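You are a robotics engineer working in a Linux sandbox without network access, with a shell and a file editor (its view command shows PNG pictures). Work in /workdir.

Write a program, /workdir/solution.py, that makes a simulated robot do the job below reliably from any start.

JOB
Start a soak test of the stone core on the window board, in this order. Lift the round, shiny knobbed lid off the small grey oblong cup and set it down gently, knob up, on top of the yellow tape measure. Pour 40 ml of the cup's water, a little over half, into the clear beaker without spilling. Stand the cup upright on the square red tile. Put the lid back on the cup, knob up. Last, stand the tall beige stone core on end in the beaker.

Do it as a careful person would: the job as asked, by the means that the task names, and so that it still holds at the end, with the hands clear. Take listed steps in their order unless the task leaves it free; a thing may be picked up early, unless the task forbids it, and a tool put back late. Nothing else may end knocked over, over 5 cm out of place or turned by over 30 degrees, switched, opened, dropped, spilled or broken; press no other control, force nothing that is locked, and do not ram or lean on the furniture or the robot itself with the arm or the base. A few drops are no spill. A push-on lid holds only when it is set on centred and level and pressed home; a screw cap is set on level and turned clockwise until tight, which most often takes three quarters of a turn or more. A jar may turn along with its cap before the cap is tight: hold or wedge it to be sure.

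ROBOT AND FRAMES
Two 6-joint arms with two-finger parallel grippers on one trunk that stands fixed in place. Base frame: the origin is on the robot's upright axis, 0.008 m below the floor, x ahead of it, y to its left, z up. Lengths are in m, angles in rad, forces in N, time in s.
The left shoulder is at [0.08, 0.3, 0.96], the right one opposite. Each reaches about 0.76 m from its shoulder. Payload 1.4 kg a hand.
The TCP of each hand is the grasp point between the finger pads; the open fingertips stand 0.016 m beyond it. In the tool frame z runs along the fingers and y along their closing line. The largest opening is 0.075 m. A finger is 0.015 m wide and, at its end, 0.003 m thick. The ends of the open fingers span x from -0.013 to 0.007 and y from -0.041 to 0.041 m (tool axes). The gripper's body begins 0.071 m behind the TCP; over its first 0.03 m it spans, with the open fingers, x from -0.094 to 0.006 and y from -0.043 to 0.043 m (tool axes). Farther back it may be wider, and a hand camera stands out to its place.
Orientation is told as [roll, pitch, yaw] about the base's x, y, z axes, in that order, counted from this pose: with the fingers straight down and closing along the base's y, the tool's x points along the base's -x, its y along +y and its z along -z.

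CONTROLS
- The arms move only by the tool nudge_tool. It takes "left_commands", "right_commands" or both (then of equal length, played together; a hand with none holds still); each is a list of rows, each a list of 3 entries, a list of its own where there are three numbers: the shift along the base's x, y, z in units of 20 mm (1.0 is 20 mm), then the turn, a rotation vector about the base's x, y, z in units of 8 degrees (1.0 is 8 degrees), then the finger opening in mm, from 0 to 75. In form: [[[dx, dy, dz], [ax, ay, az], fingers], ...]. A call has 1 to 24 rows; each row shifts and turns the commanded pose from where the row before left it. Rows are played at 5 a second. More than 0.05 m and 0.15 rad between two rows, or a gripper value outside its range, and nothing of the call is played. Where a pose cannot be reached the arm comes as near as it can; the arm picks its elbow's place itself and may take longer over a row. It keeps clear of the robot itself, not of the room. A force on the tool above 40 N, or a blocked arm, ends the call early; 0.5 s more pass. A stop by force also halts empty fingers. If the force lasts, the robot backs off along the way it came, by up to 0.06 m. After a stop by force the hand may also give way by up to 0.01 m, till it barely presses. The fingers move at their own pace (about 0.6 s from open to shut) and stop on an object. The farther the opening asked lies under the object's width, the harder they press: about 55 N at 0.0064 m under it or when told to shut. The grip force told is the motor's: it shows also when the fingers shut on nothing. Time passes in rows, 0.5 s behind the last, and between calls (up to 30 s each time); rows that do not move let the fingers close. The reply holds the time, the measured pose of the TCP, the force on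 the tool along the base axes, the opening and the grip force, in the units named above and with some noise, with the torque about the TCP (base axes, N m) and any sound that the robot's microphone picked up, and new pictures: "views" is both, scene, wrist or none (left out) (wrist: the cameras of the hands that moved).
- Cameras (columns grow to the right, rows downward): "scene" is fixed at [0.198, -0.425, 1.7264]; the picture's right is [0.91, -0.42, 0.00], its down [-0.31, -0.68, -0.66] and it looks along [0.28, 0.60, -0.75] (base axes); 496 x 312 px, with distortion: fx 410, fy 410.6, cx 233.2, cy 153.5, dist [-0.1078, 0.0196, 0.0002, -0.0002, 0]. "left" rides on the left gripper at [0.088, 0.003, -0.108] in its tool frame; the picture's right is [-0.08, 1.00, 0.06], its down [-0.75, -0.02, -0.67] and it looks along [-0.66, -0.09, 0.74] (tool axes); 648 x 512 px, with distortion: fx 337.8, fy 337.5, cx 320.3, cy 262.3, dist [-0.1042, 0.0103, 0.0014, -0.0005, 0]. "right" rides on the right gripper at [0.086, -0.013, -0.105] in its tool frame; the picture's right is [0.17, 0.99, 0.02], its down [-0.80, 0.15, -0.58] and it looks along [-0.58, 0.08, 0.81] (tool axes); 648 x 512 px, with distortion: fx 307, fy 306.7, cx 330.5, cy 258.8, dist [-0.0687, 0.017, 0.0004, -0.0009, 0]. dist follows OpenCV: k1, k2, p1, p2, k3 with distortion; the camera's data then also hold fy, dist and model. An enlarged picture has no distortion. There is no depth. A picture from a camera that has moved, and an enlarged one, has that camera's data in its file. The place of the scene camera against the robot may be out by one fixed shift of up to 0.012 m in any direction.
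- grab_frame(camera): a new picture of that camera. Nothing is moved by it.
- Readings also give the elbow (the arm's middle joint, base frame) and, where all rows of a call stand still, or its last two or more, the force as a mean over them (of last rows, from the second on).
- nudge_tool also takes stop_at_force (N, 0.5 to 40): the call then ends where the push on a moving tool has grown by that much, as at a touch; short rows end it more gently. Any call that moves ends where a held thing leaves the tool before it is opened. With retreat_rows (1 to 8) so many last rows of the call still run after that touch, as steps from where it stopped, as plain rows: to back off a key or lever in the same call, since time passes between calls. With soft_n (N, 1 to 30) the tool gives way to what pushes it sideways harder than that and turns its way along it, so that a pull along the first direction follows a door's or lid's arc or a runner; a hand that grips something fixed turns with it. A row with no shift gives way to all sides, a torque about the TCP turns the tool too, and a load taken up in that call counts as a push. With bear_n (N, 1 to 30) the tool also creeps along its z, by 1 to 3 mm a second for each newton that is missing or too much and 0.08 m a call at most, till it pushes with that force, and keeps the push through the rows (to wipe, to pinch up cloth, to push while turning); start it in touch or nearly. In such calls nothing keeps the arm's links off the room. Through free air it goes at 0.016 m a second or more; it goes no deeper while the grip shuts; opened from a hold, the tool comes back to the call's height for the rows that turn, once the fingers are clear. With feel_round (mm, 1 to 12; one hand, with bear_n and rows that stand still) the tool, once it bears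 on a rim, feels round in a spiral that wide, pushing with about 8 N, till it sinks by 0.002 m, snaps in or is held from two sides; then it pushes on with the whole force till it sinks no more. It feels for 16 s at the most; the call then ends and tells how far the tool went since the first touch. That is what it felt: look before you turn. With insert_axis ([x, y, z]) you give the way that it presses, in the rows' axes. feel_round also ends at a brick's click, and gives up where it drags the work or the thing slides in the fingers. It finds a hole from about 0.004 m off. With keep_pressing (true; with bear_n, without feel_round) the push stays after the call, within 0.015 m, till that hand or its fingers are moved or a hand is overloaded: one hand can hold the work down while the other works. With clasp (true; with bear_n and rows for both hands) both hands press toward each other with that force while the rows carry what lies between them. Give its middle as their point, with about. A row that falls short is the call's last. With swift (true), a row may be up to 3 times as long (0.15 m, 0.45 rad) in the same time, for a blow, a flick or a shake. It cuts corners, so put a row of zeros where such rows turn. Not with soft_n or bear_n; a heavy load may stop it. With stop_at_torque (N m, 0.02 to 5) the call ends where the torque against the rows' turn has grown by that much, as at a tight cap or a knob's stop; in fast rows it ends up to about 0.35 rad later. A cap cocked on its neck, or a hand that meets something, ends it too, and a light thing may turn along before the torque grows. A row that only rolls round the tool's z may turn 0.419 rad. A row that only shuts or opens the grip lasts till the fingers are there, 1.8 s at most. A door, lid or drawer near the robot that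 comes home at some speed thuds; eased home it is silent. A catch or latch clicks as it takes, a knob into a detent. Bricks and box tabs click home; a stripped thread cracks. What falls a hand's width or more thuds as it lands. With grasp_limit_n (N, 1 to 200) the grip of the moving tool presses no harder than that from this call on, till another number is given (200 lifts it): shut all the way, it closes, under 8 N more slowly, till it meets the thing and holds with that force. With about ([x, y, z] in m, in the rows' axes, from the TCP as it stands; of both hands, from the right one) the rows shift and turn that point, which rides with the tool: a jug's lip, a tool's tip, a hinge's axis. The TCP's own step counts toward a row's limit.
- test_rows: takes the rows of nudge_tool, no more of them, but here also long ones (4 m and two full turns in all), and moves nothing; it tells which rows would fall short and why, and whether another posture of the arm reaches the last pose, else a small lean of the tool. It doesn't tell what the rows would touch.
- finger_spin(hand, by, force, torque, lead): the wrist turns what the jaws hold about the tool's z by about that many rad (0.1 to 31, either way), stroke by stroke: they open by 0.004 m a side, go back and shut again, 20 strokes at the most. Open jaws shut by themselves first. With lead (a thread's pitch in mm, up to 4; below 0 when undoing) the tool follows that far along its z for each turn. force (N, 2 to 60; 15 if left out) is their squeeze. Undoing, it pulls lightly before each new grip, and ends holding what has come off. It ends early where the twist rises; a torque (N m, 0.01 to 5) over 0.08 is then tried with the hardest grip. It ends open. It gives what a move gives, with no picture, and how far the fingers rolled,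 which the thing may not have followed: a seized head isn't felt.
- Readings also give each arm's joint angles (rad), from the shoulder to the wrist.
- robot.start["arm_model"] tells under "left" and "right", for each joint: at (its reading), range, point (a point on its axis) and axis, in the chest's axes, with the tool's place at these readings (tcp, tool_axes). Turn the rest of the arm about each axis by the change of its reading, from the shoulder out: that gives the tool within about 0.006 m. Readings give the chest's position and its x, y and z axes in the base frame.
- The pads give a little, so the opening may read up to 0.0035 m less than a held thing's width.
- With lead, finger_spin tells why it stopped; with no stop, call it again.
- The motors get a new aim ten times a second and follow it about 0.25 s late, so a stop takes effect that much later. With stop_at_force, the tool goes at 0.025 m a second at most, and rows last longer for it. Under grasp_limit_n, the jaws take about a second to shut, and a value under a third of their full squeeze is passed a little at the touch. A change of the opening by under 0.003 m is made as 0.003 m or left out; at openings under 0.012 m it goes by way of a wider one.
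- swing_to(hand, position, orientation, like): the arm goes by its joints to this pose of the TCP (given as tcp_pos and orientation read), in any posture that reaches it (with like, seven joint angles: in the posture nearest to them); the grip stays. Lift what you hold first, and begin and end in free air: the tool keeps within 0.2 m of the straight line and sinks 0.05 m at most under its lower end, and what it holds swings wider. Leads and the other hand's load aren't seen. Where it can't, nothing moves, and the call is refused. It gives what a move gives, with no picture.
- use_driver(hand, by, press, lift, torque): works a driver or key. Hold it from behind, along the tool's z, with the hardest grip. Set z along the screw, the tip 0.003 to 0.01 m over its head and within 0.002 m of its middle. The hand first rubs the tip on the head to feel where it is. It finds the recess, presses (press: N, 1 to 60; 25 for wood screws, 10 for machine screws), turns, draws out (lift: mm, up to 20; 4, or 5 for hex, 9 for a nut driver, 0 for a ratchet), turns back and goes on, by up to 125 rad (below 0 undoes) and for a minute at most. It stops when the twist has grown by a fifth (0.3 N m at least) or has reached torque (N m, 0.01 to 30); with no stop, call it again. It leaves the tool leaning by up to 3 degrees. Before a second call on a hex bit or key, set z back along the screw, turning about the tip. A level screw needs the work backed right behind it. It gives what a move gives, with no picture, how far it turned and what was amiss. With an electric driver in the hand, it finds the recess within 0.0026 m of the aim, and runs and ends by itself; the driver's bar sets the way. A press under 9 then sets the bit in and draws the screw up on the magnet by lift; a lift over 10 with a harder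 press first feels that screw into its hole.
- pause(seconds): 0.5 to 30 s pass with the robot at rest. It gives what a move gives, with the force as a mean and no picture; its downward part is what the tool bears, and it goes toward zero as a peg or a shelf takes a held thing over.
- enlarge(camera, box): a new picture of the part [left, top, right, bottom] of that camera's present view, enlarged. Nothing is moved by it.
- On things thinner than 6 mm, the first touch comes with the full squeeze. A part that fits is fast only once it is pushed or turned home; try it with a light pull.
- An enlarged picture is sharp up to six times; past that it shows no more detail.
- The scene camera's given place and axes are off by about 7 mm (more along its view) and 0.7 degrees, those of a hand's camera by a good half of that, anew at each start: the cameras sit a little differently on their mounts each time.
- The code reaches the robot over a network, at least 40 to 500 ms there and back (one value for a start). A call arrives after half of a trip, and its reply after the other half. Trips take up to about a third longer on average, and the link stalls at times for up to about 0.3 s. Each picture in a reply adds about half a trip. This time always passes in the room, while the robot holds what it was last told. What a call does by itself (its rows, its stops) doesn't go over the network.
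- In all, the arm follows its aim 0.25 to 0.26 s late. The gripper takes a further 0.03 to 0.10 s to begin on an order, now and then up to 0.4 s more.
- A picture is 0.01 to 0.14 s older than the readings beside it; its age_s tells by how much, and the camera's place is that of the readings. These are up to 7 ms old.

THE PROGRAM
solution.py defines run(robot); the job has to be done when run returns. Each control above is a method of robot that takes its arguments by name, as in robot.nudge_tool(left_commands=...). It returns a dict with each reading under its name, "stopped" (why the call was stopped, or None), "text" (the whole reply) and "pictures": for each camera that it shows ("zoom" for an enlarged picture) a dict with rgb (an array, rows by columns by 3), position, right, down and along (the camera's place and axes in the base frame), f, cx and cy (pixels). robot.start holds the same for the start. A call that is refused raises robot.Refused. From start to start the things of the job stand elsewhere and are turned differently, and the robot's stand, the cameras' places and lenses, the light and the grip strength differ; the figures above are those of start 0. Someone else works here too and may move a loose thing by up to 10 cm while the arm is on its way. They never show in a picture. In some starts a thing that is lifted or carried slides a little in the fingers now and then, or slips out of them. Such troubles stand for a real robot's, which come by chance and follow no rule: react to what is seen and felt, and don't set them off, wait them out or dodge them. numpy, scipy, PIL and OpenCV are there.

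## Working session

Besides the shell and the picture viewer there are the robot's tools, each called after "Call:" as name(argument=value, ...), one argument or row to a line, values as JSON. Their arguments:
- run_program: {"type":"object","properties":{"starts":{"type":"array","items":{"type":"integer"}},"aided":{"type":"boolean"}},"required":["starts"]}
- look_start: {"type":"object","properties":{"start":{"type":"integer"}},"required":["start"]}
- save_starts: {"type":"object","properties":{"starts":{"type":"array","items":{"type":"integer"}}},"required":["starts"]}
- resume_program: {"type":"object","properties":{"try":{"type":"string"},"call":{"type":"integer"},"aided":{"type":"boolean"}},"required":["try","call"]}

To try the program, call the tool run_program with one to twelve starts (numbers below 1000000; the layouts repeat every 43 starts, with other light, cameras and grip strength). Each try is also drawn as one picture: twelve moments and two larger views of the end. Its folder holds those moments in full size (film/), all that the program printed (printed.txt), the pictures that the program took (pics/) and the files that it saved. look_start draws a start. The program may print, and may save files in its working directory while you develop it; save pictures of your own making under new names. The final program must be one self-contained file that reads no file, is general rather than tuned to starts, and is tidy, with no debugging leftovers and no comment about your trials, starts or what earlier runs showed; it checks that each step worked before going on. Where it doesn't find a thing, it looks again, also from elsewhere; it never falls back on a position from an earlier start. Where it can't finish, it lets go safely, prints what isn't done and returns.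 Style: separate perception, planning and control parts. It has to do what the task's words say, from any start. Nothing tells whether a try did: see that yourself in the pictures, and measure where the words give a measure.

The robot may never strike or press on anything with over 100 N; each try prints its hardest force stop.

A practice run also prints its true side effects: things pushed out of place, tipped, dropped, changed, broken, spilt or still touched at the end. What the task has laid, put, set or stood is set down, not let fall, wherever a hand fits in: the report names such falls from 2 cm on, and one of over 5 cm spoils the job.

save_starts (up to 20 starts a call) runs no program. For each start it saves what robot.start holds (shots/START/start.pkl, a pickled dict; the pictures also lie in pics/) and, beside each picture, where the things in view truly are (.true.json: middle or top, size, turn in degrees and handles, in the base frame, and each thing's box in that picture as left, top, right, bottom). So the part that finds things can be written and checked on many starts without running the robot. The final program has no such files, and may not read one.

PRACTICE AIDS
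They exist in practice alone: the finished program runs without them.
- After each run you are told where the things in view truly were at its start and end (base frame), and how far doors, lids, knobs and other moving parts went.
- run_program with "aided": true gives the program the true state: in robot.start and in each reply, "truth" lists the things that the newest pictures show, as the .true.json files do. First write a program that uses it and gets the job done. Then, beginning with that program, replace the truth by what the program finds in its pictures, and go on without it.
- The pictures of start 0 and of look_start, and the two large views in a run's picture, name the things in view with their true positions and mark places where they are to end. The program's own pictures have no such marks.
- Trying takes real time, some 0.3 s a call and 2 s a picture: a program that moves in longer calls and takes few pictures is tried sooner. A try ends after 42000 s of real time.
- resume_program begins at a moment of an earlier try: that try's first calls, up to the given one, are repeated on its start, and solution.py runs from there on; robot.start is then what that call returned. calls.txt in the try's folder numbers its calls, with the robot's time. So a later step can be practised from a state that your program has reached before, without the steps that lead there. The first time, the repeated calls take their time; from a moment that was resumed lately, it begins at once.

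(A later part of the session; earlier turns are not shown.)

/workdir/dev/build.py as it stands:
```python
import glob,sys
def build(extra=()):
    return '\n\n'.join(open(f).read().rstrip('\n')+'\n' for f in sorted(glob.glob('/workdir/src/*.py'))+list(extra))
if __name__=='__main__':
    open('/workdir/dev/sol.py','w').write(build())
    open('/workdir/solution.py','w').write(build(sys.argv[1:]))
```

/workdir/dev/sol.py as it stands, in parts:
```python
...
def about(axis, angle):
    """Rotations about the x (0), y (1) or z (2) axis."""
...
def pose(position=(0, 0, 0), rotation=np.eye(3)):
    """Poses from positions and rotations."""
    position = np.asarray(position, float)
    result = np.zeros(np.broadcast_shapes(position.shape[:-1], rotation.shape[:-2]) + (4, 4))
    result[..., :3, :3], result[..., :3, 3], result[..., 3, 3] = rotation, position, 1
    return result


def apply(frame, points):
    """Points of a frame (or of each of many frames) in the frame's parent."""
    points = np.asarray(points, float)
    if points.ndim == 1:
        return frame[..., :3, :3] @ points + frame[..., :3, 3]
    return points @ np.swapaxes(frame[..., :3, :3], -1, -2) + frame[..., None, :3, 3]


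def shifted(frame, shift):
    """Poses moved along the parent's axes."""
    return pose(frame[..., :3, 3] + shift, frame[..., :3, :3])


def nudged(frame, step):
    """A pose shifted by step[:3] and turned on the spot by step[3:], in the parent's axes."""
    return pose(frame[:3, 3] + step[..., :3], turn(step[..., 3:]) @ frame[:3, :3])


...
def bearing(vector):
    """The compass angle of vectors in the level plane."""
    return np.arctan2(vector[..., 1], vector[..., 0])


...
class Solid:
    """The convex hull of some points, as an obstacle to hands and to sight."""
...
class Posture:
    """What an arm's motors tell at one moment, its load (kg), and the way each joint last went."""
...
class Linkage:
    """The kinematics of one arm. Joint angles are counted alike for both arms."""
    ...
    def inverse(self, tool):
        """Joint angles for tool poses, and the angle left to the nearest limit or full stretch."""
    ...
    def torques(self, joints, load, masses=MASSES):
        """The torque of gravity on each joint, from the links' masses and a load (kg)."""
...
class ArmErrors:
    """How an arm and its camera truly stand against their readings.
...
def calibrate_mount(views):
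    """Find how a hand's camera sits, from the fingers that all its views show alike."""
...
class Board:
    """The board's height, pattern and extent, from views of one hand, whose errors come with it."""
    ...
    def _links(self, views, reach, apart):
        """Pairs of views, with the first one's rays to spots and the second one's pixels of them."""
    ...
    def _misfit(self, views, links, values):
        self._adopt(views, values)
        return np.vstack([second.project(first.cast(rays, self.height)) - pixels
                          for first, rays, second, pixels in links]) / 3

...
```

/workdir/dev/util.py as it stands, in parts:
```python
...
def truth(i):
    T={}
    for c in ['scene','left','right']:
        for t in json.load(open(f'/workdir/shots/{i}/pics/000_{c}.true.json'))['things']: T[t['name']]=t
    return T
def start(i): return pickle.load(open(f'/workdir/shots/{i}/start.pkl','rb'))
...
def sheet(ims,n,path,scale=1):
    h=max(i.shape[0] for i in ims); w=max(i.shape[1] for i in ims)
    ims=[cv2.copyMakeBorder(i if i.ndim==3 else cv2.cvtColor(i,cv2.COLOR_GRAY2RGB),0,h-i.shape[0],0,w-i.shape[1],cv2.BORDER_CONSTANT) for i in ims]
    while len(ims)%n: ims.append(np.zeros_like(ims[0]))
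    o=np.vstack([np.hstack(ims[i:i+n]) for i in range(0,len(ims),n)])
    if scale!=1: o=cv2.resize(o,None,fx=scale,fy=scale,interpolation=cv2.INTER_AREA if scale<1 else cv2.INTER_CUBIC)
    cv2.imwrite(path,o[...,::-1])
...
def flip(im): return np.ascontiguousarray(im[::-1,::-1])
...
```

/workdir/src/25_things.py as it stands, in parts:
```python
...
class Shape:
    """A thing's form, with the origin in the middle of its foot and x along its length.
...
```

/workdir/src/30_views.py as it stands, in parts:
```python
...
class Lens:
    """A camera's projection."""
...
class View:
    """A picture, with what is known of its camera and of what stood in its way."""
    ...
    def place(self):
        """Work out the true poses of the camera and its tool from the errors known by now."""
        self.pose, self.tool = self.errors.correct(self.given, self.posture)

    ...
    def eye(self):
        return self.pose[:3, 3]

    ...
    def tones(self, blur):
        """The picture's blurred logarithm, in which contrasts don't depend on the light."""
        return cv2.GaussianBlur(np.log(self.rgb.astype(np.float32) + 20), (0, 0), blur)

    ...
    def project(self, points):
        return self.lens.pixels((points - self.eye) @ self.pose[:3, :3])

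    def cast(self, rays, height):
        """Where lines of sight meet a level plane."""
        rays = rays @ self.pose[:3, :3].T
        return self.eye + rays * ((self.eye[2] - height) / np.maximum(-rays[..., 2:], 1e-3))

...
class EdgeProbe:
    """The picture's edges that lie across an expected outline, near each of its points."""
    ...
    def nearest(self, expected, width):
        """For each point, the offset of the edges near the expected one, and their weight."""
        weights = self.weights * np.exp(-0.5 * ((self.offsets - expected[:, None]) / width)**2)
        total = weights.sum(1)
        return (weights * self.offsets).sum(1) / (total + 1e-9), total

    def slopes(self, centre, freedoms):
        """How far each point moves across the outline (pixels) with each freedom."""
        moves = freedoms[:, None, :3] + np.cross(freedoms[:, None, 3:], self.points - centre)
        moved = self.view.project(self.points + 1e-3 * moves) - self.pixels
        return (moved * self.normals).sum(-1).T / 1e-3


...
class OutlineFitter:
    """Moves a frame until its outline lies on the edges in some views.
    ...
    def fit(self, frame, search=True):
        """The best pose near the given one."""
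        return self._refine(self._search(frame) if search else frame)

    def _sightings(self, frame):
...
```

Call:
run_program(
  starts=[2,11],
  aided=true,
)

```text
start 2: the program crashed; ended at 27 s after 19 calls; force stops 0; side effects: none; picture: runs/008_start2/film.png
truly, at the start (base frame, m): plug middle [0.417, 0.033, 0.945], turned -65.0 degrees; tape measure middle [0.39, 0.157, 0.883], turned -86.0 degrees; gauging cup middle [0.417, 0.033, 0.894], turned -65.0 degrees; test beaker middle [0.459, 0.262, 0.902], turned -169.0 degrees; lifted quarry tile middle [0.385, 0.408, 0.867], turned -83.0 degrees; stone core middle [0.532, 0.031, 0.929], turned -116.0 degrees; laser level middle [0.387, 0.675, 0.978], turned -100.0 degrees; yellow card middle [0.356, -0.096, 0.858], its own corners [[0.329, -0.071, 0.857], [0.333, -0.126, 0.857], [0.383, -0.122, 0.857], [0.379, -0.067, 0.857]], 100% lying open; scrap of red barrier tape middle [0.458, -0.141, 0.863], its own corners [[0.378, -0.142, 0.857], [0.394, -0.19, 0.861], [0.539, -0.142, 0.859], [0.524, -0.095, 0.857]], 81% lying open
truly, at the end (base frame, m): plug middle [0.417, 0.033, 0.945], turned -65.0 degrees; tape measure middle [0.39, 0.157, 0.883], turned -86.0 degrees; gauging cup middle [0.417, 0.033, 0.894], turned -65.0 degrees; test beaker middle [0.459, 0.262, 0.902], turned -169.0 degrees; lifted quarry tile middle [0.385, 0.408, 0.867], turned -83.0 degrees; stone core middle [0.532, 0.031, 0.929], turned -116.0 degrees; tape measure hook middle [0.392, 0.117, 0.869], slid to -0.0 (shut 0.0, open 0.07); yellow card middle [0.356, -0.096, 0.858], its own corners [[0.329, -0.071, 0.857], [0.333, -0.126, 0.857], [0.383, -0.122, 0.857], [0.379, -0.067,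 0.857]], 100% lying open; scrap of red barrier tape middle [0.458, -0.141, 0.863], its own corners [[0.378, -0.142, 0.857], [0.394, -0.19, 0.861], [0.539, -0.142, 0.859], [0.524, -0.095, 0.857]], 81% lying open
truly, parts that move: front window right casement turns from 0 (shut) to 75 (open) degrees: 0 at the start, 0 to 0 on the way, 0 at the end; front window left casement turns from 0 (shut) to 75 (open) degrees: 0 at the start, 0 to 0 on the way, 0 at the end; tape measure hook slides from 0 (shut) to 70 (open) mm: -0 at the start, -0 to -0 on the way, -0 at the end
4 6 4 3 7 4 6 4 [ 5.  8. -0. -0.  3.  1.] [2. 4. 7. 5. 2. 6.]
Traceback (most recent call last):
  File "solution.py", line 889, in run
    r=robot.grab_frame(camera='scene'); out['scene']=r['pictures']['scene']; print(r['time_s'])
                                                                                   ~^^^^^^^^^^
KeyError: 'time_s'

start 11: the program crashed; ended at 33 s after 19 calls; force stops 0; side effects: none; picture: runs/008_start11/film.png
truly, at the start (base frame, m): plug middle [0.552, -0.002, 0.959], turned -116.0 degrees; tape measure middle [0.592, 0.106, 0.898], turned 95.0 degrees; gauging cup middle [0.557, -0.026, 0.908], turned -127.0 degrees; test beaker middle [0.681, 0.133, 0.916], turned 74.0 degrees; lifted quarry tile middle [0.578, 0.304, 0.881], turned 3.0 degrees; stone core middle [0.722, -0.095, 0.943], turned 161.0 degrees; yellow card middle [0.553, -0.136, 0.872], its own corners [[0.526, -0.11, 0.871], [0.529, -0.164, 0.871], [0.579, -0.162, 0.871], [0.576, -0.107, 0.871]], 100% lying open; tape measure hook middle [0.588, 0.148, 0.883], slid to -0.0 (shut 0.0, open 0.073); scrap of red barrier tape middle [0.654, -0.183, 0.876], its own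 corners [[0.573, -0.182, 0.871], [0.589, -0.23, 0.875], [0.734, -0.185, 0.873], [0.72, -0.137, 0.871]], 81% lying open; laser level middle [0.599, 0.635, 0.991], turned -101.0 degrees; laser level head middle [0.604, 0.634, 1.026], turned to 0.0 degrees (shut 0.0, open 360.0)
truly, at the end (base frame, m): plug middle [0.552, -0.002, 0.959], turned -116.0 degrees; tape measure middle [0.592, 0.106, 0.898], turned 95.0 degrees; gauging cup middle [0.557, -0.026, 0.908], turned -127.0 degrees; test beaker middle [0.681, 0.133, 0.916], turned 74.0 degrees; lifted quarry tile middle [0.578, 0.304, 0.881], turned 3.0 degrees; stone core middle [0.722, -0.095, 0.943], turned 161.0 degrees; yellow card middle [0.553, -0.136, 0.872], its own corners [[0.526, -0.11, 0.871], [0.529, -0.164, 0.871], [0.579, -0.162, 0.871], [0.576, -0.107, 0.871]], 100% lying open; scrap of red barrier tape middle [0.654, -0.183, 0.876], its own corners [[0.573, -0.182, 0.871], [0.589, -0.23, 0.875], [0.734, -0.185, 0.873], [0.72, -0.137, 0.871]], 81% lying open
truly, parts that move: tape measure hook slides from 0 (shut) to 73 (open) mm: -0 at the start, -0 to -0 on the way, -0 at the end; laser level head turns from 0 (shut) to 360 (open) degrees: 0 at the start, 0 to 0 on the way, 0 at the end
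4 2 1 3 2 3 2 7 [ 0.  7. -2.  2.  0. -1.] [2. 3. 4. 3. 2. 3.]
Traceback (most recent call last):
  File "solution.py", line 889, in run
    r=robot.grab_frame(camera='scene'); out['scene']=r['pictures']['scene']; print(r['time_s'])
                                                                                   ~^^^^^^^^^^
KeyError: 'time_s'
```

```bash
cd /workdir && sed -i "s/; print(r\['time_s'\])//" dev/ex6.py && cat >> dev/util.py <<'E'
def mkview(d,P,E):
    import sol
    v=sol.View.__new__(sol.View); v.rgb=d['rgb']; v.lens=sol.Lens.__new__(sol.Lens); v.lens.__dict__=d['lens']; v.given=d['given']; v.errors=E; v.posture=sol.Posture(**P) if P else None; v.screens=[]; v.place(); return v
def survey(s):
    import sol,glob
    o=pickle.load(open(sorted(glob.glob(f'/workdir/runs/*_start{s}/survey.pkl'))[-1],'rb')); E=sol.ArmErrors(sol.Linkage(start(s%43),'left'))
    return [mkview(d,P,E) for d,P in o['views']],o
E
cat > tmp/cal.py <<'E'
import sys,time; sys.path.insert(0,'/workdir/dev')
from util import *; from sol import *
cv2.setNumThreads(1)
np.set_printoptions(precision=1,suppress=True,linewidth=200); ims=[]
for s in map(int,sys.argv[1:]):
    V,o=survey(s); t=time.process_time(); calibrate_mount(V); B=Board(V,.85); t=time.process_time()-t
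    Ls=B._links(V,6,8); r=norm(B._misfit(V,Ls,np.r_[V[0].errors.values,B.height]),axis=1)*3
    print(s,'t %.1f dz %.1f'%(t,1000*(B.height-truth(s%43)['gauging cup']['foot_top_z'][0])),len(Ls),len(r),'px %.2f'%np.median(r),V[0].errors.values*1000)
    ims.append(B.pattern.image*B.pattern.known[...,None])
sheet(ims,6,'tmp/a.png',.5 if len(ims)>3 else .8)
sheet([flip(v.rgb) for v in V],4,'tmp/b.png',.7)
E
OMP_NUM_THREADS=1 python3 tmp/cal.py 2 11
```

```text
2 t 14.7 dz -8.1 26 1966 px 0.65 [ -0.    7.7  11.3 -40.2   8.9 -37.9   0.9   9.    3.4  -1.5  -7.    2.7  -1.3  -1.8]
11 t 14.5 dz -4.5 25 2101 px 0.52 [ -0.   -1.1   9.6  -4.1   4.4 -35.4   0.9   9.1   0.1   3.2   0.4   3.8   3.1  -1.1]
```

View /workdir/tmp/a.png

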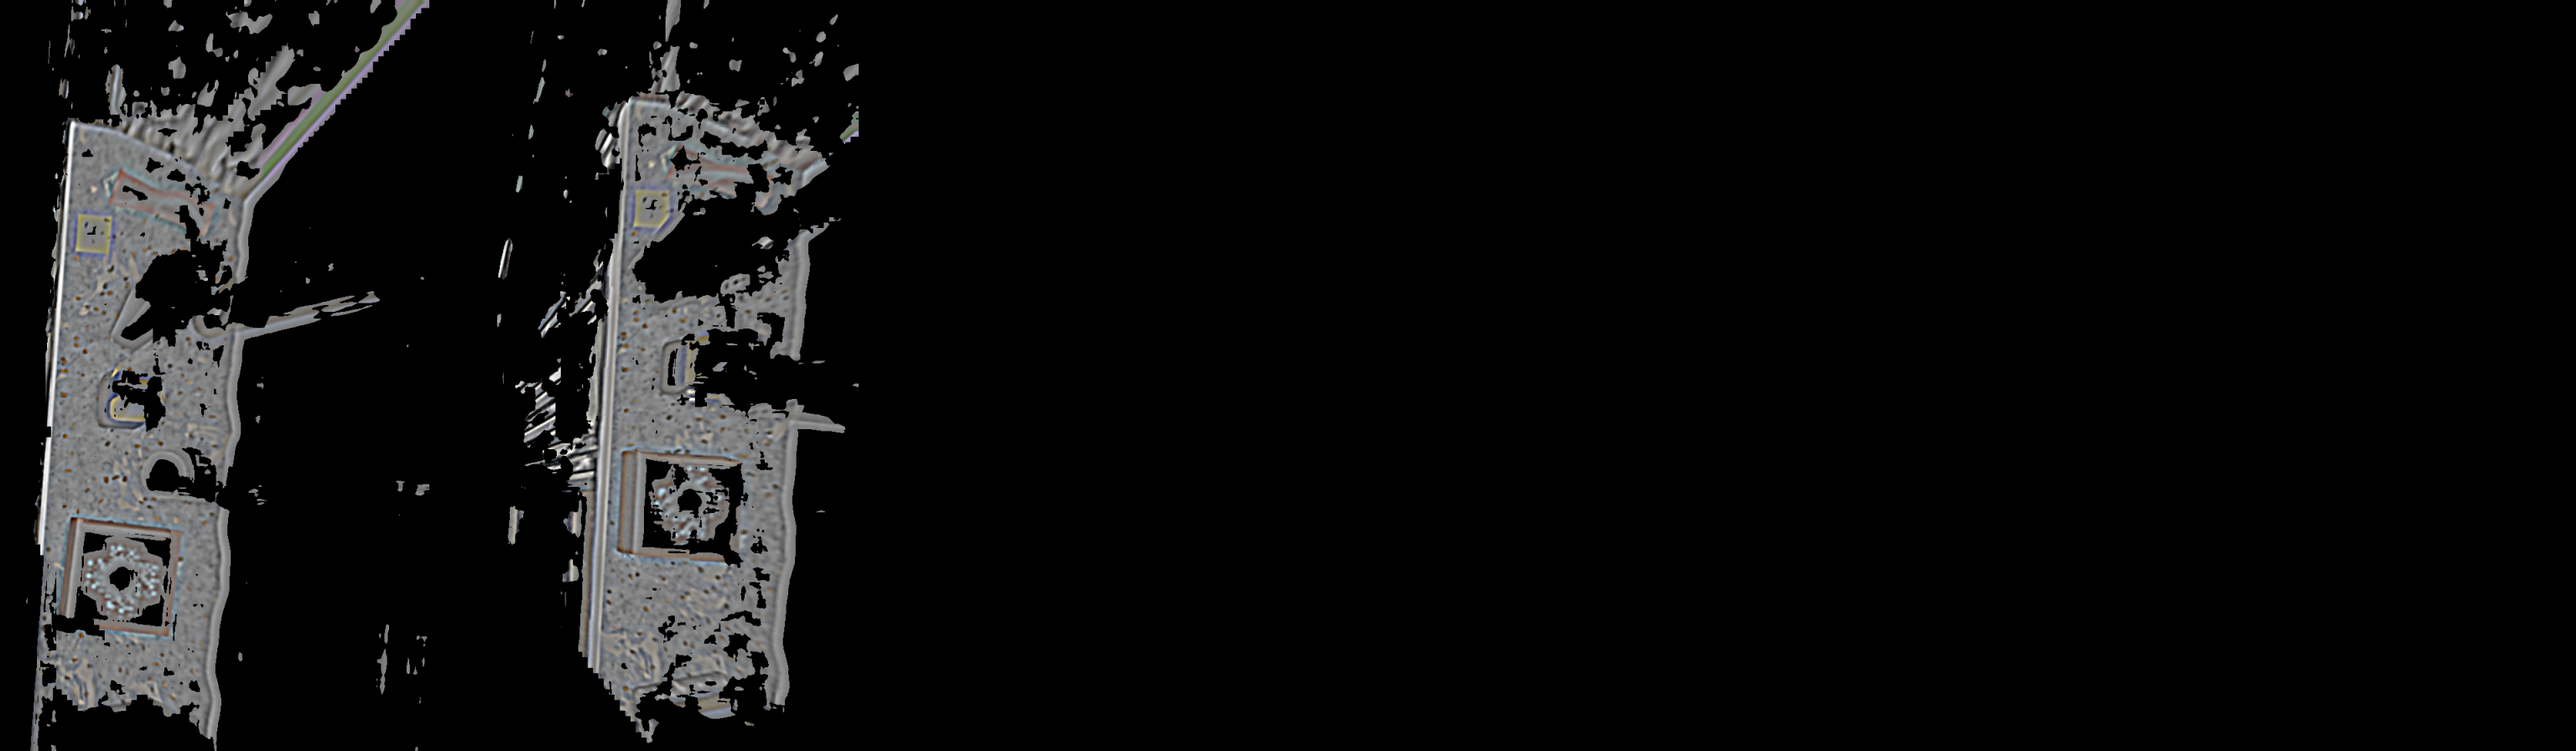

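View /workdir/tmp/b.png

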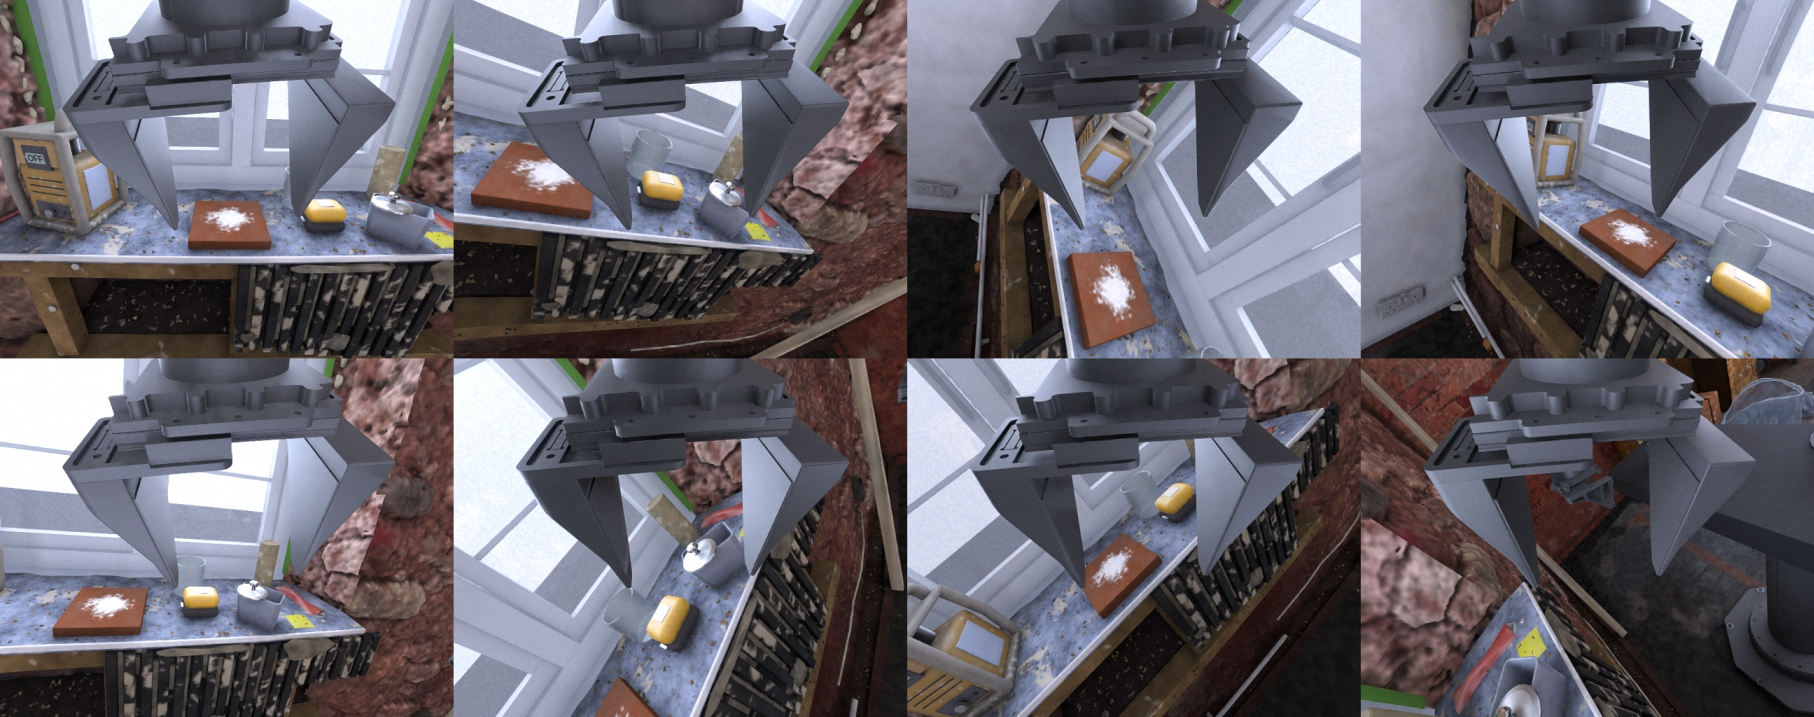

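```bash
cd /workdir && cat >> src/25_things.py <<'E'


LID = Shape([[(0, 34), (4, 34), (7.5, 6)], [(8, 4.2), (17, 4.2)],
             [(17.2, 5.5), (18.7, 9.7), (24.7, 9.7), (27, 5.5)]], {})
CUP = Shape([[(0, 39.3, 19.3, 5), (1.5, 42.7, 22.7, 8.3), (5, 44.2, 24.2, 9.8),
              (73.8, 50, 30, 11), (75, 49.2, 29.2, 10.2)]], {(74.7, 47.5, 27.5, 8.5): 1})
BEAKER = Shape([[(0, 40), (90, 40)]], {(90, 37.8): 1, (90, 40): -1, (3, 37.5): -1})
CORE = Shape([[(0, 28), (143.5, 28), (145, 26.5)]], {})
TILE = Shape([[(0, 75, 75, 1), (20, 75, 75, 1)]], {})
TAPE = Shape([[(0, 30, 23, 5), (8, 38, 31, 12), (38, 38, 31, 12), (47, 35, 28, 10),
               (52, 27, 20, 5)]], {(52.5, 15, 12, 1): 0})
E
python3 dev/build.py dev/ex6.py; cat >> dev/util.py <<'E'
NAMES={'plug':'LID','gauging cup':'CUP','test beaker':'BEAKER','stone core':'CORE','lifted quarry tile':'TILE','tape measure':'TAPE'}
def true_things(s):
    import sol
    T=truth(s%43) if isinstance(s,int) else s
    return {k:(getattr(sol,k),sol.pose([*T[n]['centre'][:2],T[n]['foot_top_z'][0]],sol.about(2,np.radians(T[n]['yaw'])))) for n,k in NAMES.items() if n in T}
E
cat > tmp/cal2.py <<'E'
import sys,time; sys.path.insert(0,'/workdir/dev')
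from util import *; from sol import *
cv2.setNumThreads(1)
np.set_printoptions(precision=1,suppress=True,linewidth=200)
for s in map(int,sys.argv[1:]):
    V,o=survey(s); TT=true_things(s); calibrate_mount(V); m0=V[0].errors.values[8:].copy(); S={k:[Solid(apply(T,h*(1.15 if k=='TAPE' else 1))) for h in sh.hulls] for k,(sh,T) in TT.items()}
    for v in V: v.screens=sum(S.values(),[])
    B=Board(V,.85); z=TT['CUP'][1][2,3]; Ls=B._links(V,6,8); print(s,'dz %.1f'%(1000*(B.height-z)),V[0].errors.values*1000)
    for v in V: v.screens=[]; v.pose=shifted(v.pose,[0,0,z-B.height])
    n=len(V)
    def probes(reach): 
        return [(V.index(v),EdgeProbe(v,v.tones(.7),ol,reach)) for k in('CUP','TILE','CORE','LID') for v,ol,_ in OutlineFitter(TT[k][0].outline,V,None,sum([x for j,x in S.items() if j not in(k,'BEAKER')],[]))._sightings(TT[k][1])]
    F=np.diag([.006,.006,.002,0,0,.02])[[0,1,2,5]]
    A=np.array([OutlineFitter(TT[k][0].outline,V,F,S['LID'] if k=='CUP' else []).fit(TT[k][1]).pose[:3,3] for k in('CUP','TILE')]); Bt=np.array([TT[k][1][:3,3] for k in('CUP','TILE')])
    G=pose(Bt.mean(0),about(2,bearing(Bt[1]-Bt[0])-bearing(A[1]-A[0])))@pose(-A.mean(0)); print(' cup,tile err',((A-Bt)*1000).ravel())
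    for v in V: v.pose=G@v.pose
    for it in range(6):
        H=np.eye(6*n+1)*1e3; g=np.zeros(6*n+1); rr=[]
        for a,ra,b,uv in Ls:
            f=lambda dz=0:(b.project(a.cast(ra,z+dz))-uv).ravel(); r=f(); J=[]
            for v in(a,b):
                P=v.pose
                for d in np.eye(6)*1e-6: v.pose=nudged(P,d); J.append((f()-r)/1e-6)
                v.pose=P
            J=np.array(J+[(f(1e-6)-r)/1e-6]).T; e=np.hypot(*r.reshape(-1,2).T); rr+=list(e); w=np.repeat(1/(1+(e/max(.5,3*.5**it))**2),2)/.5**2; i,j=V.index(a),V.index(b)
            ix=np.r_[6*i:6*i+6,6*j:6*j+6,6*n]; H[np.ix_(ix,ix)]+=J.T@(J*w[:,None]); g[ix]+=J.T@(w*r)
        for i,p in probes(6):
            o_,w=p.nearest(np.zeros(len(p.points)),max(1,2.5-.5*it)); w=np.minimum(w,1); J=p.slopes(V[i].eye,np.eye(6)*.01)/.01; ix=np.r_[6*i:6*i+6]; H[np.ix_(ix,ix)]+=J.T@(J*w[:,None]); g[ix]+=J.T@(w*o_)
        d=-np.linalg.solve(H,g); z+=d[-1]
        for i,v in enumerate(V): v.pose=nudged(v.pose,d[6*i:6*i+6])
    print(' px %.2f pattern height %.1f'%(np.median(rr),1000*(z-TT['CUP'][1][2,3])))
    L=V[0].errors.linkage
    pickle.dump((m0,[v.pose for v in V]),open(f'tmp/true{s}.pkl','wb'))
    if len(sys.argv)<4:
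      for v in V:
        T=v.pose@inv(nudged(np.eye(4),m0)@inv(v.posture.tool)@v.given); print('  ',(L.inverse(T)[0]-v.posture.joints)*1000,v.posture.way,L.torques(v.posture.joints,0))
E
OMP_NUM_THREADS=1 python3 tmp/cal2.py 2 11
```

```text
2 dz -8.0 [ -0.    7.4  12.4 -40.8   9.  -38.1   0.9   9.    3.5  -1.5  -7.1   2.8  -1.6  -1.9]
 cup,tile err [ 4.3 -3.8 -1.   5.5 -3.  -2.9]
 px 0.17 pattern height -0.4
   [ 13.2 -34.5  18.6 -12.8  11.1 -30.8] [ 1. -1. -1.  1.  1. -1.] [ 0.   2.7  5.   0.7 -0.   0. ]
   [  6.9 -38.5  34.2 -23.8  -1.3 -38.8] [-1.  1. -1. -1.  1. -1.] [ 0.   5.3  5.1  0.5 -0.2  0. ]
   [  5.  -38.   24.9 -16.8   6.4 -38.8] [ 1. -1. -1.  1. -1. -1.] [ 0.   3.5  5.   1.  -0.   0. ]
   [-24.7 -29.4  19.4  -7.9 -12.8 -64.1] [-1. -1.  1.  1. -1. -1.] [0.  2.7 5.1 0.6 0.2 0. ]
   [-45.9 -27.9  23.4 -11.8 -37.4 -74.4] [-1.  1. -1.  1.  1.  1.] [0.  2.5 4.8 0.8 0.1 0. ]
   [-20.1 -29.4  48.  -26.2 -17.3 -64. ] [-1.  1. -1. -1. -1.  1.] [ 0.   7.7  5.   0.4  0.3 -0. ]
   [-15.5 -33.5  21.4 -10.2  -5.3 -56.3] [ 1. -1.  1.  1.  1.  1.] [ 0.   3.4  5.   0.4  0.2 -0. ]
   [-16.1 -24.   30.1 -22.7 -19.3 -51. ] [-1.  1. -1.  1.  1.  1.] [ 0.   6.5  5.4  0.8  0.  -0. ]
11 dz -4.2 [  0.   -1.7   9.   -3.5   4.2 -34.5   0.9   9.5   0.1   3.2   0.3   4.    3.5  -1.2]
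 cup,tile err [-0.3 -3.  -1.5  1.9 -2.3 -2.2]
 px 0.18 pattern height -0.2
   [  0.9 -19.3   9.8  15.    4.4 -35. ] [ 1. -1. -1.  1.  1. -1.] [ 0.   2.8  5.   0.7 -0.  -0. ]
   [  6.9 -16.5  14.    9.5   0.9 -34.4] [-1.  1. -1. -1.  1. -1.] [ 0.   5.3  5.1  0.5 -0.2 -0. ]
   [ -8.  -23.1  21.    3.8  -6.2 -40. ] [ 1. -1. -1.  1. -1. -1.] [ 0.   3.6  5.   1.  -0.  -0. ]
   [-11.3 -12.    9.7  12.3  -6.8 -46.8] [-1. -1.  1.  1. -1. -1.] [ 0.   2.7  5.1  0.6  0.2 -0. ]
   [-14.9 -17.4  17.   10.2 -12.5 -48.1] [-1.  1. -1.  1.  1.  1.] [ 0.   2.6  4.8  0.8  0.1 -0. ]
   [ -0.1 -13.9  23.    3.3   2.9 -36.7] [-1.  1. -1. -1. -1.  1.] [0.  7.7 5.  0.4 0.3 0. ]
   [ -4.8 -14.6   6.1  17.    5.7 -38.9] [ 1. -1.  1.  1.  1.  1.] [0.  3.5 5.  0.4 0.2 0. ]
   [  4.8  -4.8  -4.9  32.6   0.2 -30.9] [-1.  1. -1.  1.  1.  1.] [0.  6.6 5.4 0.8 0.  0. ]
```

Call:
run_program(
  starts=[0,6,13,19,23,27,29,31],
  aided=true,
)

```text
start 0: the program ran to its end; ended at 30 s after 19 calls; force stops 0; side effects: none; picture: runs/009_start0/film.png
truly, at the start (base frame, m): plug middle [0.442, -0.056, 0.961], turned 100.0 degrees; tape measure middle [0.431, 0.08, 0.899], turned 145.0 degrees; gauging cup middle [0.442, -0.056, 0.91], turned 100.0 degrees; test beaker middle [0.55, 0.109, 0.918], turned 87.0 degrees; lifted quarry tile middle [0.505, 0.3, 0.883], turned 157.0 degrees; stone core middle [0.543, -0.148, 0.945], turned -9.0 degrees; yellow card middle [0.402, -0.178, 0.874], its own corners [[0.381, -0.148, 0.873], [0.374, -0.202, 0.873], [0.424, -0.208, 0.873], [0.43, -0.154, 0.873]], 100% lying open; scrap of red barrier tape middle [0.493, -0.242, 0.878], its own corners [[0.414, -0.227, 0.873], [0.421, -0.278, 0.877], [0.572, -0.258, 0.875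], [0.567, -0.209, 0.873]], 81% lying open; tape measure hook middle [0.398, 0.103, 0.885], slid to -0.0 (shut 0.0, open 0.07); laser level power button middle [0.521, 0.597, 0.915], slid to -0.0 (shut 0.0, open 0.003); laser level middle [0.584, 0.573, 0.993], turned -111.0 degrees; laser level head middle [0.589, 0.571, 1.028], turned to 0.0 degrees (shut 0.0, open 360.0)
truly, at the end (base frame, m): plug middle [0.442, -0.056, 0.961], turned 100.0 degrees; tape measure middle [0.431, 0.08, 0.899], turned 145.0 degrees; gauging cup middle [0.442, -0.056, 0.91], turned 100.0 degrees; test beaker middle [0.55, 0.109, 0.918], turned 87.0 degrees; lifted quarry tile middle [0.505, 0.3, 0.883], turned 157.0 degrees; stone core middle [0.543, -0.148, 0.945], turned -9.0 degrees; tape measure hook middle [0.398, 0.103, 0.885], slid to -0.0 (shut 0.0, open 0.07); yellow card middle [0.402, -0.178, 0.874], its own corners [[0.381, -0.148, 0.873], [0.374, -0.202, 0.873], [0.424, -0.208, 0.873], [0.43, -0.154, 0.873]], 100% lying open; scrap of red barrier tape middle [0.493, -0.242, 0.878], its own corners [[0.414, -0.227, 0.873], [0.421, -0.278, 0.877], [0.572, -0.258, 0.875], [0.567, -0.209, 0.873]], 81% lying open
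truly, parts that move: tape measure hook slides from 0 (shut) to 70 (open) mm: -0 at the start, -0 to -0 on the way, -0 at the end; laser level power button slides from 0 (shut) to 3 (open) mm: -0 at the start, -0 to -0 on the way, -0 at the end; laser level head turns from 0 (shut) to 360 (open) degrees: 0 at the start, 0 to 0 on the way, 0 at the end
2 3 0 2 3 1 1 2 [ 0.  7. -4.  3.  2. -1.] [3. 5. 6. 5. 2. 3.]

start 6: the program ran to its end; ended at 33 s after 19 calls; force stops 0; side effects: none; picture: runs/009_start6/film.png
truly, at the start (base frame, m): plug middle [0.593, -0.08, 0.948], turned 33.0 degrees; tape measure middle [0.596, 0.055, 0.886], turned -155.0 degrees; gauging cup middle [0.593, -0.08, 0.897], turned 33.0 degrees; test beaker middle [0.622, 0.164, 0.905], turned -82.0 degrees; lifted quarry tile middle [0.582, 0.359, 0.87], turned 175.0 degrees; stone core middle [0.703, -0.152, 0.932], turned 104.0 degrees; yellow card middle [0.528, -0.192, 0.861], its own corners [[0.504, -0.164, 0.86], [0.501, -0.219, 0.86], [0.551, -0.221, 0.86], [0.554, -0.166, 0.86]], 100% lying open; scrap of red barrier tape middle [0.623, -0.25, 0.866], its own corners [[0.543, -0.24, 0.86], [0.554, -0.29, 0.864], [0.703, -0.26, 0.862], [0.694, -0.211, 0.86]], 81% lying open; tape measure hook middle [0.559, 0.037, 0.872], slid to -0.0 (shut 0.0, open 0.071); laser level middle [0.654, 0.57, 0.981], turned -107.0 degrees
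truly, at the end (base frame, m): plug middle [0.593, -0.08, 0.948], turned 33.0 degrees; tape measure middle [0.596, 0.055, 0.886], turned -155.0 degrees; gauging cup middle [0.593, -0.08, 0.897], turned 33.0 degrees; test beaker middle [0.622, 0.164, 0.905], turned -82.0 degrees; lifted quarry tile middle [0.582, 0.359, 0.87], turned 175.0 degrees; stone core middle [0.703, -0.152, 0.932], turned 104.0 degrees; tape measure hook middle [0.559, 0.037, 0.872], slid to -0.0 (shut 0.0, open 0.071); yellow card middle [0.528, -0.192, 0.861], its own corners [[0.504, -0.164, 0.86], [0.501, -0.219, 0.86], [0.551, -0.221, 0.86], [0.554, -0.166, 0.86]], 100% lying open; scrap of red barrier tape middle [0.623, -0.25, 0.866], its own corners [[0.543, -0.24, 0.86], [0.554, -0.29, 0.864], [0.703, -0.26, 0.862], [0.694, -0.211, 0.86]], 81% lying open
truly, parts that move: tape measure hook slides from 0 (shut) to 71 (open) mm: -0 at the start, -0 to -0 on the way, -0 at the end; laser level power button slides from 0 (shut) to 3 (open) mm: -0 at the start, -0 to -0 on the way, -0 at the end; laser level head turns from 0 (shut) to 360 (open) degrees: 0 at the start, 0 to 0 on the way, 0 at the end
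4 3 2 2 2 1 2 3 [ 2.  7. -0.  3.  1. -2.] [3. 4. 5. 4. 2. 3.]

start 13: the program ran to its end; ended at 34 s after 19 calls; force stops 0; side effects: none; picture: runs/009_start13/film.png
truly, at the start (base frame, m): plug middle [0.543, 0.042, 0.947], turned 6.0 degrees; tape measure middle [0.414, 0.128, 0.885], turned 177.0 degrees; gauging cup middle [0.543, 0.042, 0.896], turned 6.0 degrees; test beaker middle [0.514, 0.296, 0.904], turned 28.0 degrees; lifted quarry tile middle [0.442, 0.425, 0.869], turned -88.0 degrees; stone core middle [0.53, -0.037, 0.931], turned -164.0 degrees; tape measure hook middle [0.374, 0.131, 0.871], slid to -0.0 (shut 0.0, open 0.07); laser level middle [0.434, 0.658, 0.979], turned -100.0 degrees; yellow card middle [0.396, -0.113, 0.86], its own corners [[0.369, -0.088, 0.859], [0.373, -0.143, 0.859], [0.423, -0.139, 0.859], [0.419, -0.084, 0.859]], 100% lying open; scrap of red barrier tape middle [0.498, -0.16, 0.864], its own corners [[0.417, -0.159, 0.859], [0.433, -0.208, 0.863], [0.578, -0.161, 0.861], [0.563, -0.113, 0.859]], 81% lying open
truly, at the end (base frame, m): plug middle [0.543, 0.042, 0.947], turned 6.0 degrees; tape measure middle [0.414, 0.128, 0.885], turned 177.0 degrees; gauging cup middle [0.543, 0.042, 0.896], turned 6.0 degrees; test beaker middle [0.514, 0.296, 0.904], turned 28.0 degrees; lifted quarry tile middle [0.442, 0.425, 0.869], turned -88.0 degrees; stone core middle [0.53, -0.037, 0.931], turned -164.0 degrees; tape measure hook middle [0.374, 0.131, 0.871], slid to -0.0 (shut 0.0, open 0.07); yellow card middle [0.396, -0.113, 0.86], its own corners [[0.369, -0.088, 0.859], [0.373, -0.143, 0.859], [0.423, -0.139, 0.859], [0.419, -0.084, 0.859]], 100% lying open; scrap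 of red barrier tape middle [0.498, -0.16, 0.864], its own corners [[0.417, -0.159, 0.859], [0.433, -0.208, 0.863], [0.578, -0.161, 0.861], [0.563, -0.113, 0.859]], 81% lying open
truly, parts that move: tape measure hook slides from 0 (shut) to 70 (open) mm: -0 at the start, -0 to -0 on the way, -0 at the end; laser level head turns from 0 (shut) to 360 (open) degrees: 0 at the start, 0 to 0 on the way, 0 at the end; front window right casement turns from 0 (shut) to 75 (open) degrees: 0 at the start, 0 to 0 on the way, 0 at the end
1 1 1 2 3 5 3 6 [ 2.  6. -4.  2. -1.  0.] [3. 2. 4. 3. 4. 3.]

start 19: the program ran to its end; ended at 36 s after 19 calls; force stops 0; side effects: none; picture: runs/009_start19/film.png
truly, at the start (base frame, m): plug middle [0.402, -0.035, 0.95], turned -11.0 degrees; tape measure middle [0.359, 0.125, 0.888], turned -122.0 degrees; gauging cup middle [0.402, -0.035, 0.899], turned -11.0 degrees; test beaker middle [0.476, 0.082, 0.906], turned -33.0 degrees; lifted quarry tile middle [0.463, 0.309, 0.871], turned -20.0 degrees; stone core middle [0.507, -0.039, 0.934], turned 41.0 degrees; scrap of red barrier tape middle [0.444, -0.214, 0.867], its own corners [[0.365, -0.194, 0.862], [0.369, -0.246, 0.866], [0.521, -0.235, 0.864], [0.519, -0.185, 0.862]], 84% lying open; yellow card middle [0.346, -0.163, 0.862], its own corners [[0.322, -0.135, 0.862], [0.321, -0.19, 0.862], [0.371, -0.191, 0.862], [0.372, -0.136, 0.862]], 100% lying open; laser level power button middle [0.388, 0.62, 0.903], slid to -0.0 (shut 0.0, open 0.003); laser level middle [0.453, 0.602, 0.982], turned -105.0 degrees; offcut of red cord middle [0.462, 0.704, 0.866]
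truly, at the end (base frame, m): plug middle [0.402, -0.035, 0.95], turned -11.0 degrees; tape measure middle [0.359, 0.125, 0.888], turned -122.0 degrees; gauging cup middle [0.402, -0.035, 0.899], turned -11.0 degrees; test beaker middle [0.476, 0.082, 0.906], turned -33.0 degrees; lifted quarry tile middle [0.463, 0.309, 0.871], turned -20.0 degrees; stone core middle [0.507, -0.039, 0.934], turned 41.0 degrees; yellow card middle [0.346, -0.163, 0.862], its own corners [[0.322, -0.135, 0.862], [0.321, -0.19, 0.862], [0.371, -0.191, 0.862], [0.372, -0.136, 0.862]], 100% lying open; scrap of red barrier tape middle [0.444, -0.214, 0.867], its own corners [[0.365, -0.194, 0.862], [0.369, -0.246, 0.866], [0.521, -0.235, 0.864], [0.519, -0.185, 0.862]], 84% lying open
truly, parts that move: laser level power button slides from 0 (shut) to 3 (open) mm: -0 at the start, -0 to -0 on the way, -0 at the end; tape measure hook slides from 0 (shut) to 71 (open) mm: -0 at the start, -0 to -0 on the way, -0 at the end; laser level head turns from 0 (shut) to 360 (open) degrees: 0 at the start, 0 to 0 on the way, 0 at the end; front window left casement turns from 0 (shut) to 75 (open) degrees: 0 at the start, 0 to 0 on the way, 0 at the end
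1 7 3 8 3 2 3 2 [ 1.  5. -4.  2.  1. -1.] [2. 2. 5. 5. 3. 3.]

start 23: the program ran to its end; ended at 26 s after 19 calls; force stops 0; side effects: none; picture: runs/009_start23/film.png
truly, at the start (base frame, m): plug middle [0.541, -0.007, 0.95], turned -91.0 degrees; tape measure middle [0.575, 0.121, 0.888], turned -14.0 degrees; gauging cup middle [0.541, -0.007, 0.899], turned -91.0 degrees; test beaker middle [0.539, 0.23, 0.907], turned -39.0 degrees; lifted quarry tile middle [0.613, 0.45, 0.871], turned 4.0 degrees; stone core middle [0.663, -0.053, 0.934], turned 103.0 degrees; yellow card middle [0.498, -0.113, 0.862], its own corners [[0.474, -0.085, 0.862], [0.472, -0.14, 0.862], [0.522, -0.142, 0.862], [0.524, -0.087, 0.862]], 100% lying open; scrap of red barrier tape middle [0.594, -0.17, 0.867], its own corners [[0.514, -0.161, 0.862], [0.525, -0.211, 0.866], [0.674, -0.179, 0.864], [0.664, -0.131, 0.862]], 81% lying open; laser level middle [0.616, 0.65, 0.982], turned -106.0 degrees; laser level head middle [0.621, 0.648, 1.016], turned to 0.0 degrees (shut 0.0, open 360.0)
truly, at the end (base frame, m): plug middle [0.541, -0.007, 0.95], turned -91.0 degrees; tape measure middle [0.575, 0.121, 0.888], turned -14.0 degrees; gauging cup middle [0.541, -0.007, 0.899], turned -91.0 degrees; test beaker middle [0.539, 0.23, 0.907], turned -39.0 degrees; lifted quarry tile middle [0.613, 0.45, 0.871], turned 4.0 degrees; stone core middle [0.663, -0.053, 0.934], turned 103.0 degrees; yellow card middle [0.498, -0.113, 0.862], its own corners [[0.474, -0.085, 0.862], [0.472, -0.14, 0.862], [0.522, -0.142, 0.862], [0.524, -0.087, 0.862]], 100% lying open; scrap of red barrier tape middle [0.594, -0.17, 0.867], its own corners [[0.514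, -0.161, 0.862], [0.525, -0.211, 0.866], [0.674, -0.179, 0.864], [0.664, -0.131, 0.862]], 81% lying open
truly, parts that move: laser level head turns from 0 (shut) to 360 (open) degrees: 0 at the start, 0 to 0 on the way, 0 at the end
5 8 5 3 5 6 4 8 [-2.  5. -4.  2.  2.  1.] [2. 3. 5. 4. 4. 3.]

start 27: the program ran to its end; ended at 29 s after 19 calls; force stops 0; side effects: none; picture: runs/009_start27/film.png
truly, at the start (base frame, m): plug middle [0.472, 0.015, 0.958], turned 159.0 degrees; tape measure middle [0.359, 0.065, 0.898], turned -86.0 degrees; gauging cup middle [0.472, 0.015, 0.907], turned 159.0 degrees; test beaker middle [0.501, 0.128, 0.915], turned 175.0 degrees; lifted quarry tile middle [0.458, 0.397, 0.88], turned 10.0 degrees; stone core middle [0.5, -0.151, 0.942], turned 136.0 degrees; scrap of red barrier tape middle [0.43, -0.228, 0.876], its own corners [[0.35, -0.22, 0.87], [0.361, -0.27, 0.874], [0.51, -0.238, 0.872], [0.5, -0.189, 0.87]], 81% lying open; yellow card middle [0.334, -0.172, 0.871], its own corners [[0.31, -0.144, 0.87], [0.308, -0.199, 0.87], [0.358, -0.2, 0.87], [0.36, -0.146, 0.87]], 100% lying open; tape measure hook middle [0.362, 0.023, 0.883], slid to -0.0 (shut 0.0, open 0.074); laser level middle [0.45, 0.591, 0.991], turned -106.0 degrees; offcut of red cord middle [0.405, 0.701, 0.875]
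truly, at the end (base frame, m): plug middle [0.472, 0.015, 0.958], turned 159.0 degrees; tape measure middle [0.359, 0.065, 0.898], turned -86.0 degrees; gauging cup middle [0.472, 0.015, 0.907], turned 159.0 degrees; test beaker middle [0.501, 0.128, 0.915], turned 175.0 degrees; lifted quarry tile middle [0.458, 0.397, 0.88], turned 10.0 degrees; stone core middle [0.5, -0.151, 0.942], turned 136.0 degrees; yellow card middle [0.334, -0.172, 0.871], its own corners [[0.31, -0.144, 0.87], [0.308, -0.199, 0.87], [0.358, -0.2, 0.87], [0.36, -0.146, 0.87]], 100% lying open; scrap of red barrier tape middle [0.43, -0.228, 0.876], its own corners [[0.35, -0.22, 0.87], [0.361, -0.27, 0.874], [0.51, -0.238, 0.872], [0.5, -0.189, 0.87]], 81% lying open
truly, parts that move: tape measure hook slides from 0 (shut) to 74 (open) mm: -0 at the start, -0 to -0 on the way, -0 at the end; laser level head turns from 0 (shut) to 360 (open) degrees: 0 at the start, 0 to 0 on the way, 0 at the end; front window left casement turns from 0 (shut) to 75 (open) degrees: 0 at the start, 0 to 0 on the way, 0 at the end; laser level power button slides from 0 (shut) to 3 (open) mm: -0 at the start, -0 to -0 on the way, -0 at the end
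6 5 5 4 6 5 5 5 [-0.  7. -4.  1. -0.  1.] [2. 3. 5. 4. 2. 2.]

start 29: the program ran to its end; ended at 28 s after 19 calls; force stops 0; side effects: none; picture: runs/009_start29/film.png
truly, at the start (base frame, m): plug middle [0.618, -0.089, 0.957], turned -179.0 degrees; tape measure middle [0.567, -0.003, 0.895], turned -175.0 degrees; gauging cup middle [0.618, -0.089, 0.906], turned -179.0 degrees; test beaker middle [0.574, 0.158, 0.913], turned -146.0 degrees; lifted quarry tile middle [0.651, 0.344, 0.878], turned 28.0 degrees; stone core middle [0.71, -0.023, 0.941], turned -150.0 degrees; yellow card middle [0.55, -0.175, 0.869], its own corners [[0.527, -0.147, 0.868], [0.524, -0.201, 0.868], [0.574, -0.204, 0.868], [0.577, -0.149, 0.868]], 100% lying open; scrap of red barrier tape middle [0.646, -0.233, 0.874], its own corners [[0.565, -0.223, 0.868], [0.576, -0.274, 0.872], [0.725, -0.244, 0.87], [0.716, -0.195, 0.868]], 81% lying open; tape measure hook middle [0.526, -0.007, 0.881], slid to -0.0 (shut 0.0, open 0.073); laser level middle [0.68, 0.586, 0.989], turned -107.0 degrees
truly, at the end (base frame, m): plug middle [0.618, -0.089, 0.957], turned -179.0 degrees; tape measure middle [0.567, -0.003, 0.895], turned -175.0 degrees; gauging cup middle [0.618, -0.089, 0.906], turned -179.0 degrees; test beaker middle [0.574, 0.158, 0.913], turned -146.0 degrees; lifted quarry tile middle [0.651, 0.344, 0.878], turned 28.0 degrees; stone core middle [0.71, -0.023, 0.941], turned -150.0 degrees; tape measure hook middle [0.526, -0.007, 0.881], slid to -0.0 (shut 0.0, open 0.073); yellow card middle [0.55, -0.175, 0.869], its own corners [[0.527, -0.147, 0.868], [0.524, -0.201, 0.868], [0.574, -0.204, 0.868], [0.577, -0.149, 0.868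]], 100% lying open; scrap of red barrier tape middle [0.646, -0.233, 0.874], its own corners [[0.565, -0.223, 0.868], [0.576, -0.274, 0.872], [0.725, -0.244, 0.87], [0.716, -0.195, 0.868]], 81% lying open
truly, parts that move: tape measure hook slides from 0 (shut) to 73 (open) mm: -0 at the start, -0 to -0 on the way, -0 at the end
4 4 4 2 4 5 3 2 [ 1.  8. -3.  0.  0.  0.] [2. 5. 6. 5. 3. 2.]

start 31: the program ran to its end; ended at 37 s after 19 calls; force stops 0; side effects: none; picture: runs/009_start31/film.png
truly, at the start (base frame, m): plug middle [0.472, -0.059, 0.951], turned -176.0 degrees; tape measure middle [0.485, 0.045, 0.89], turned -14.0 degrees; gauging cup middle [0.472, -0.059, 0.9], turned -176.0 degrees; test beaker middle [0.425, 0.161, 0.908], turned -18.0 degrees; lifted quarry tile middle [0.486, 0.315, 0.873], turned 179.0 degrees; stone core middle [0.424, -0.174, 0.935], turned -84.0 degrees; yellow card middle [0.353, -0.2, 0.864], its own corners [[0.33, -0.171, 0.863], [0.326, -0.226, 0.863], [0.376, -0.229, 0.863], [0.38, -0.174, 0.863]], 100% lying open; scrap of red barrier tape middle [0.448, -0.26, 0.869], its own corners [[0.368, -0.248, 0.863], [0.377, -0.299, 0.867], [0.527, -0.272, 0.865], [0.519, -0.223, 0.863]], 81% lying open; laser level middle [0.496, 0.559, 0.984], turned -108.0 degrees
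truly, at the end (base frame, m): plug middle [0.472, -0.059, 0.951], turned -176.0 degrees; tape measure middle [0.485, 0.045, 0.89], turned -14.0 degrees; gauging cup middle [0.472, -0.059, 0.9], turned -176.0 degrees; test beaker middle [0.425, 0.161, 0.908], turned -18.0 degrees; lifted quarry tile middle [0.486, 0.315, 0.873], turned 179.0 degrees; stone core middle [0.424, -0.174, 0.935], turned -84.0 degrees; yellow card middle [0.353, -0.2, 0.864], its own corners [[0.33, -0.171, 0.863], [0.326, -0.226, 0.863], [0.376, -0.229, 0.863], [0.38, -0.174, 0.863]], 100% lying open; scrap of red barrier tape middle [0.448, -0.26, 0.869], its own corners [[0.368, -0.248, 0.863], [0.377, -0.299, 0.867], [0.527, -0.272, 0.865], [0.519, -0.223, 0.863]], 81% lying open
truly, parts that move: laser level head turns from 0 (shut) to 360 (open) degrees: 0 at the start, 0 to 0 on the way, 0 at the end; laser level power button slides from 0 (shut) to 3 (open) mm: -0 at the start, -0 to -0 on the way, -0 at the end; front window left casement turns from 0 (shut) to 75 (open) degrees: 0 at the start, 0 to 0 on the way, 0 at the end
5 3 5 3 4 7 4 2 [ 0.  6. -1.  1.  1.  0.] [3. 2. 5. 4. 3. 4.]
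```

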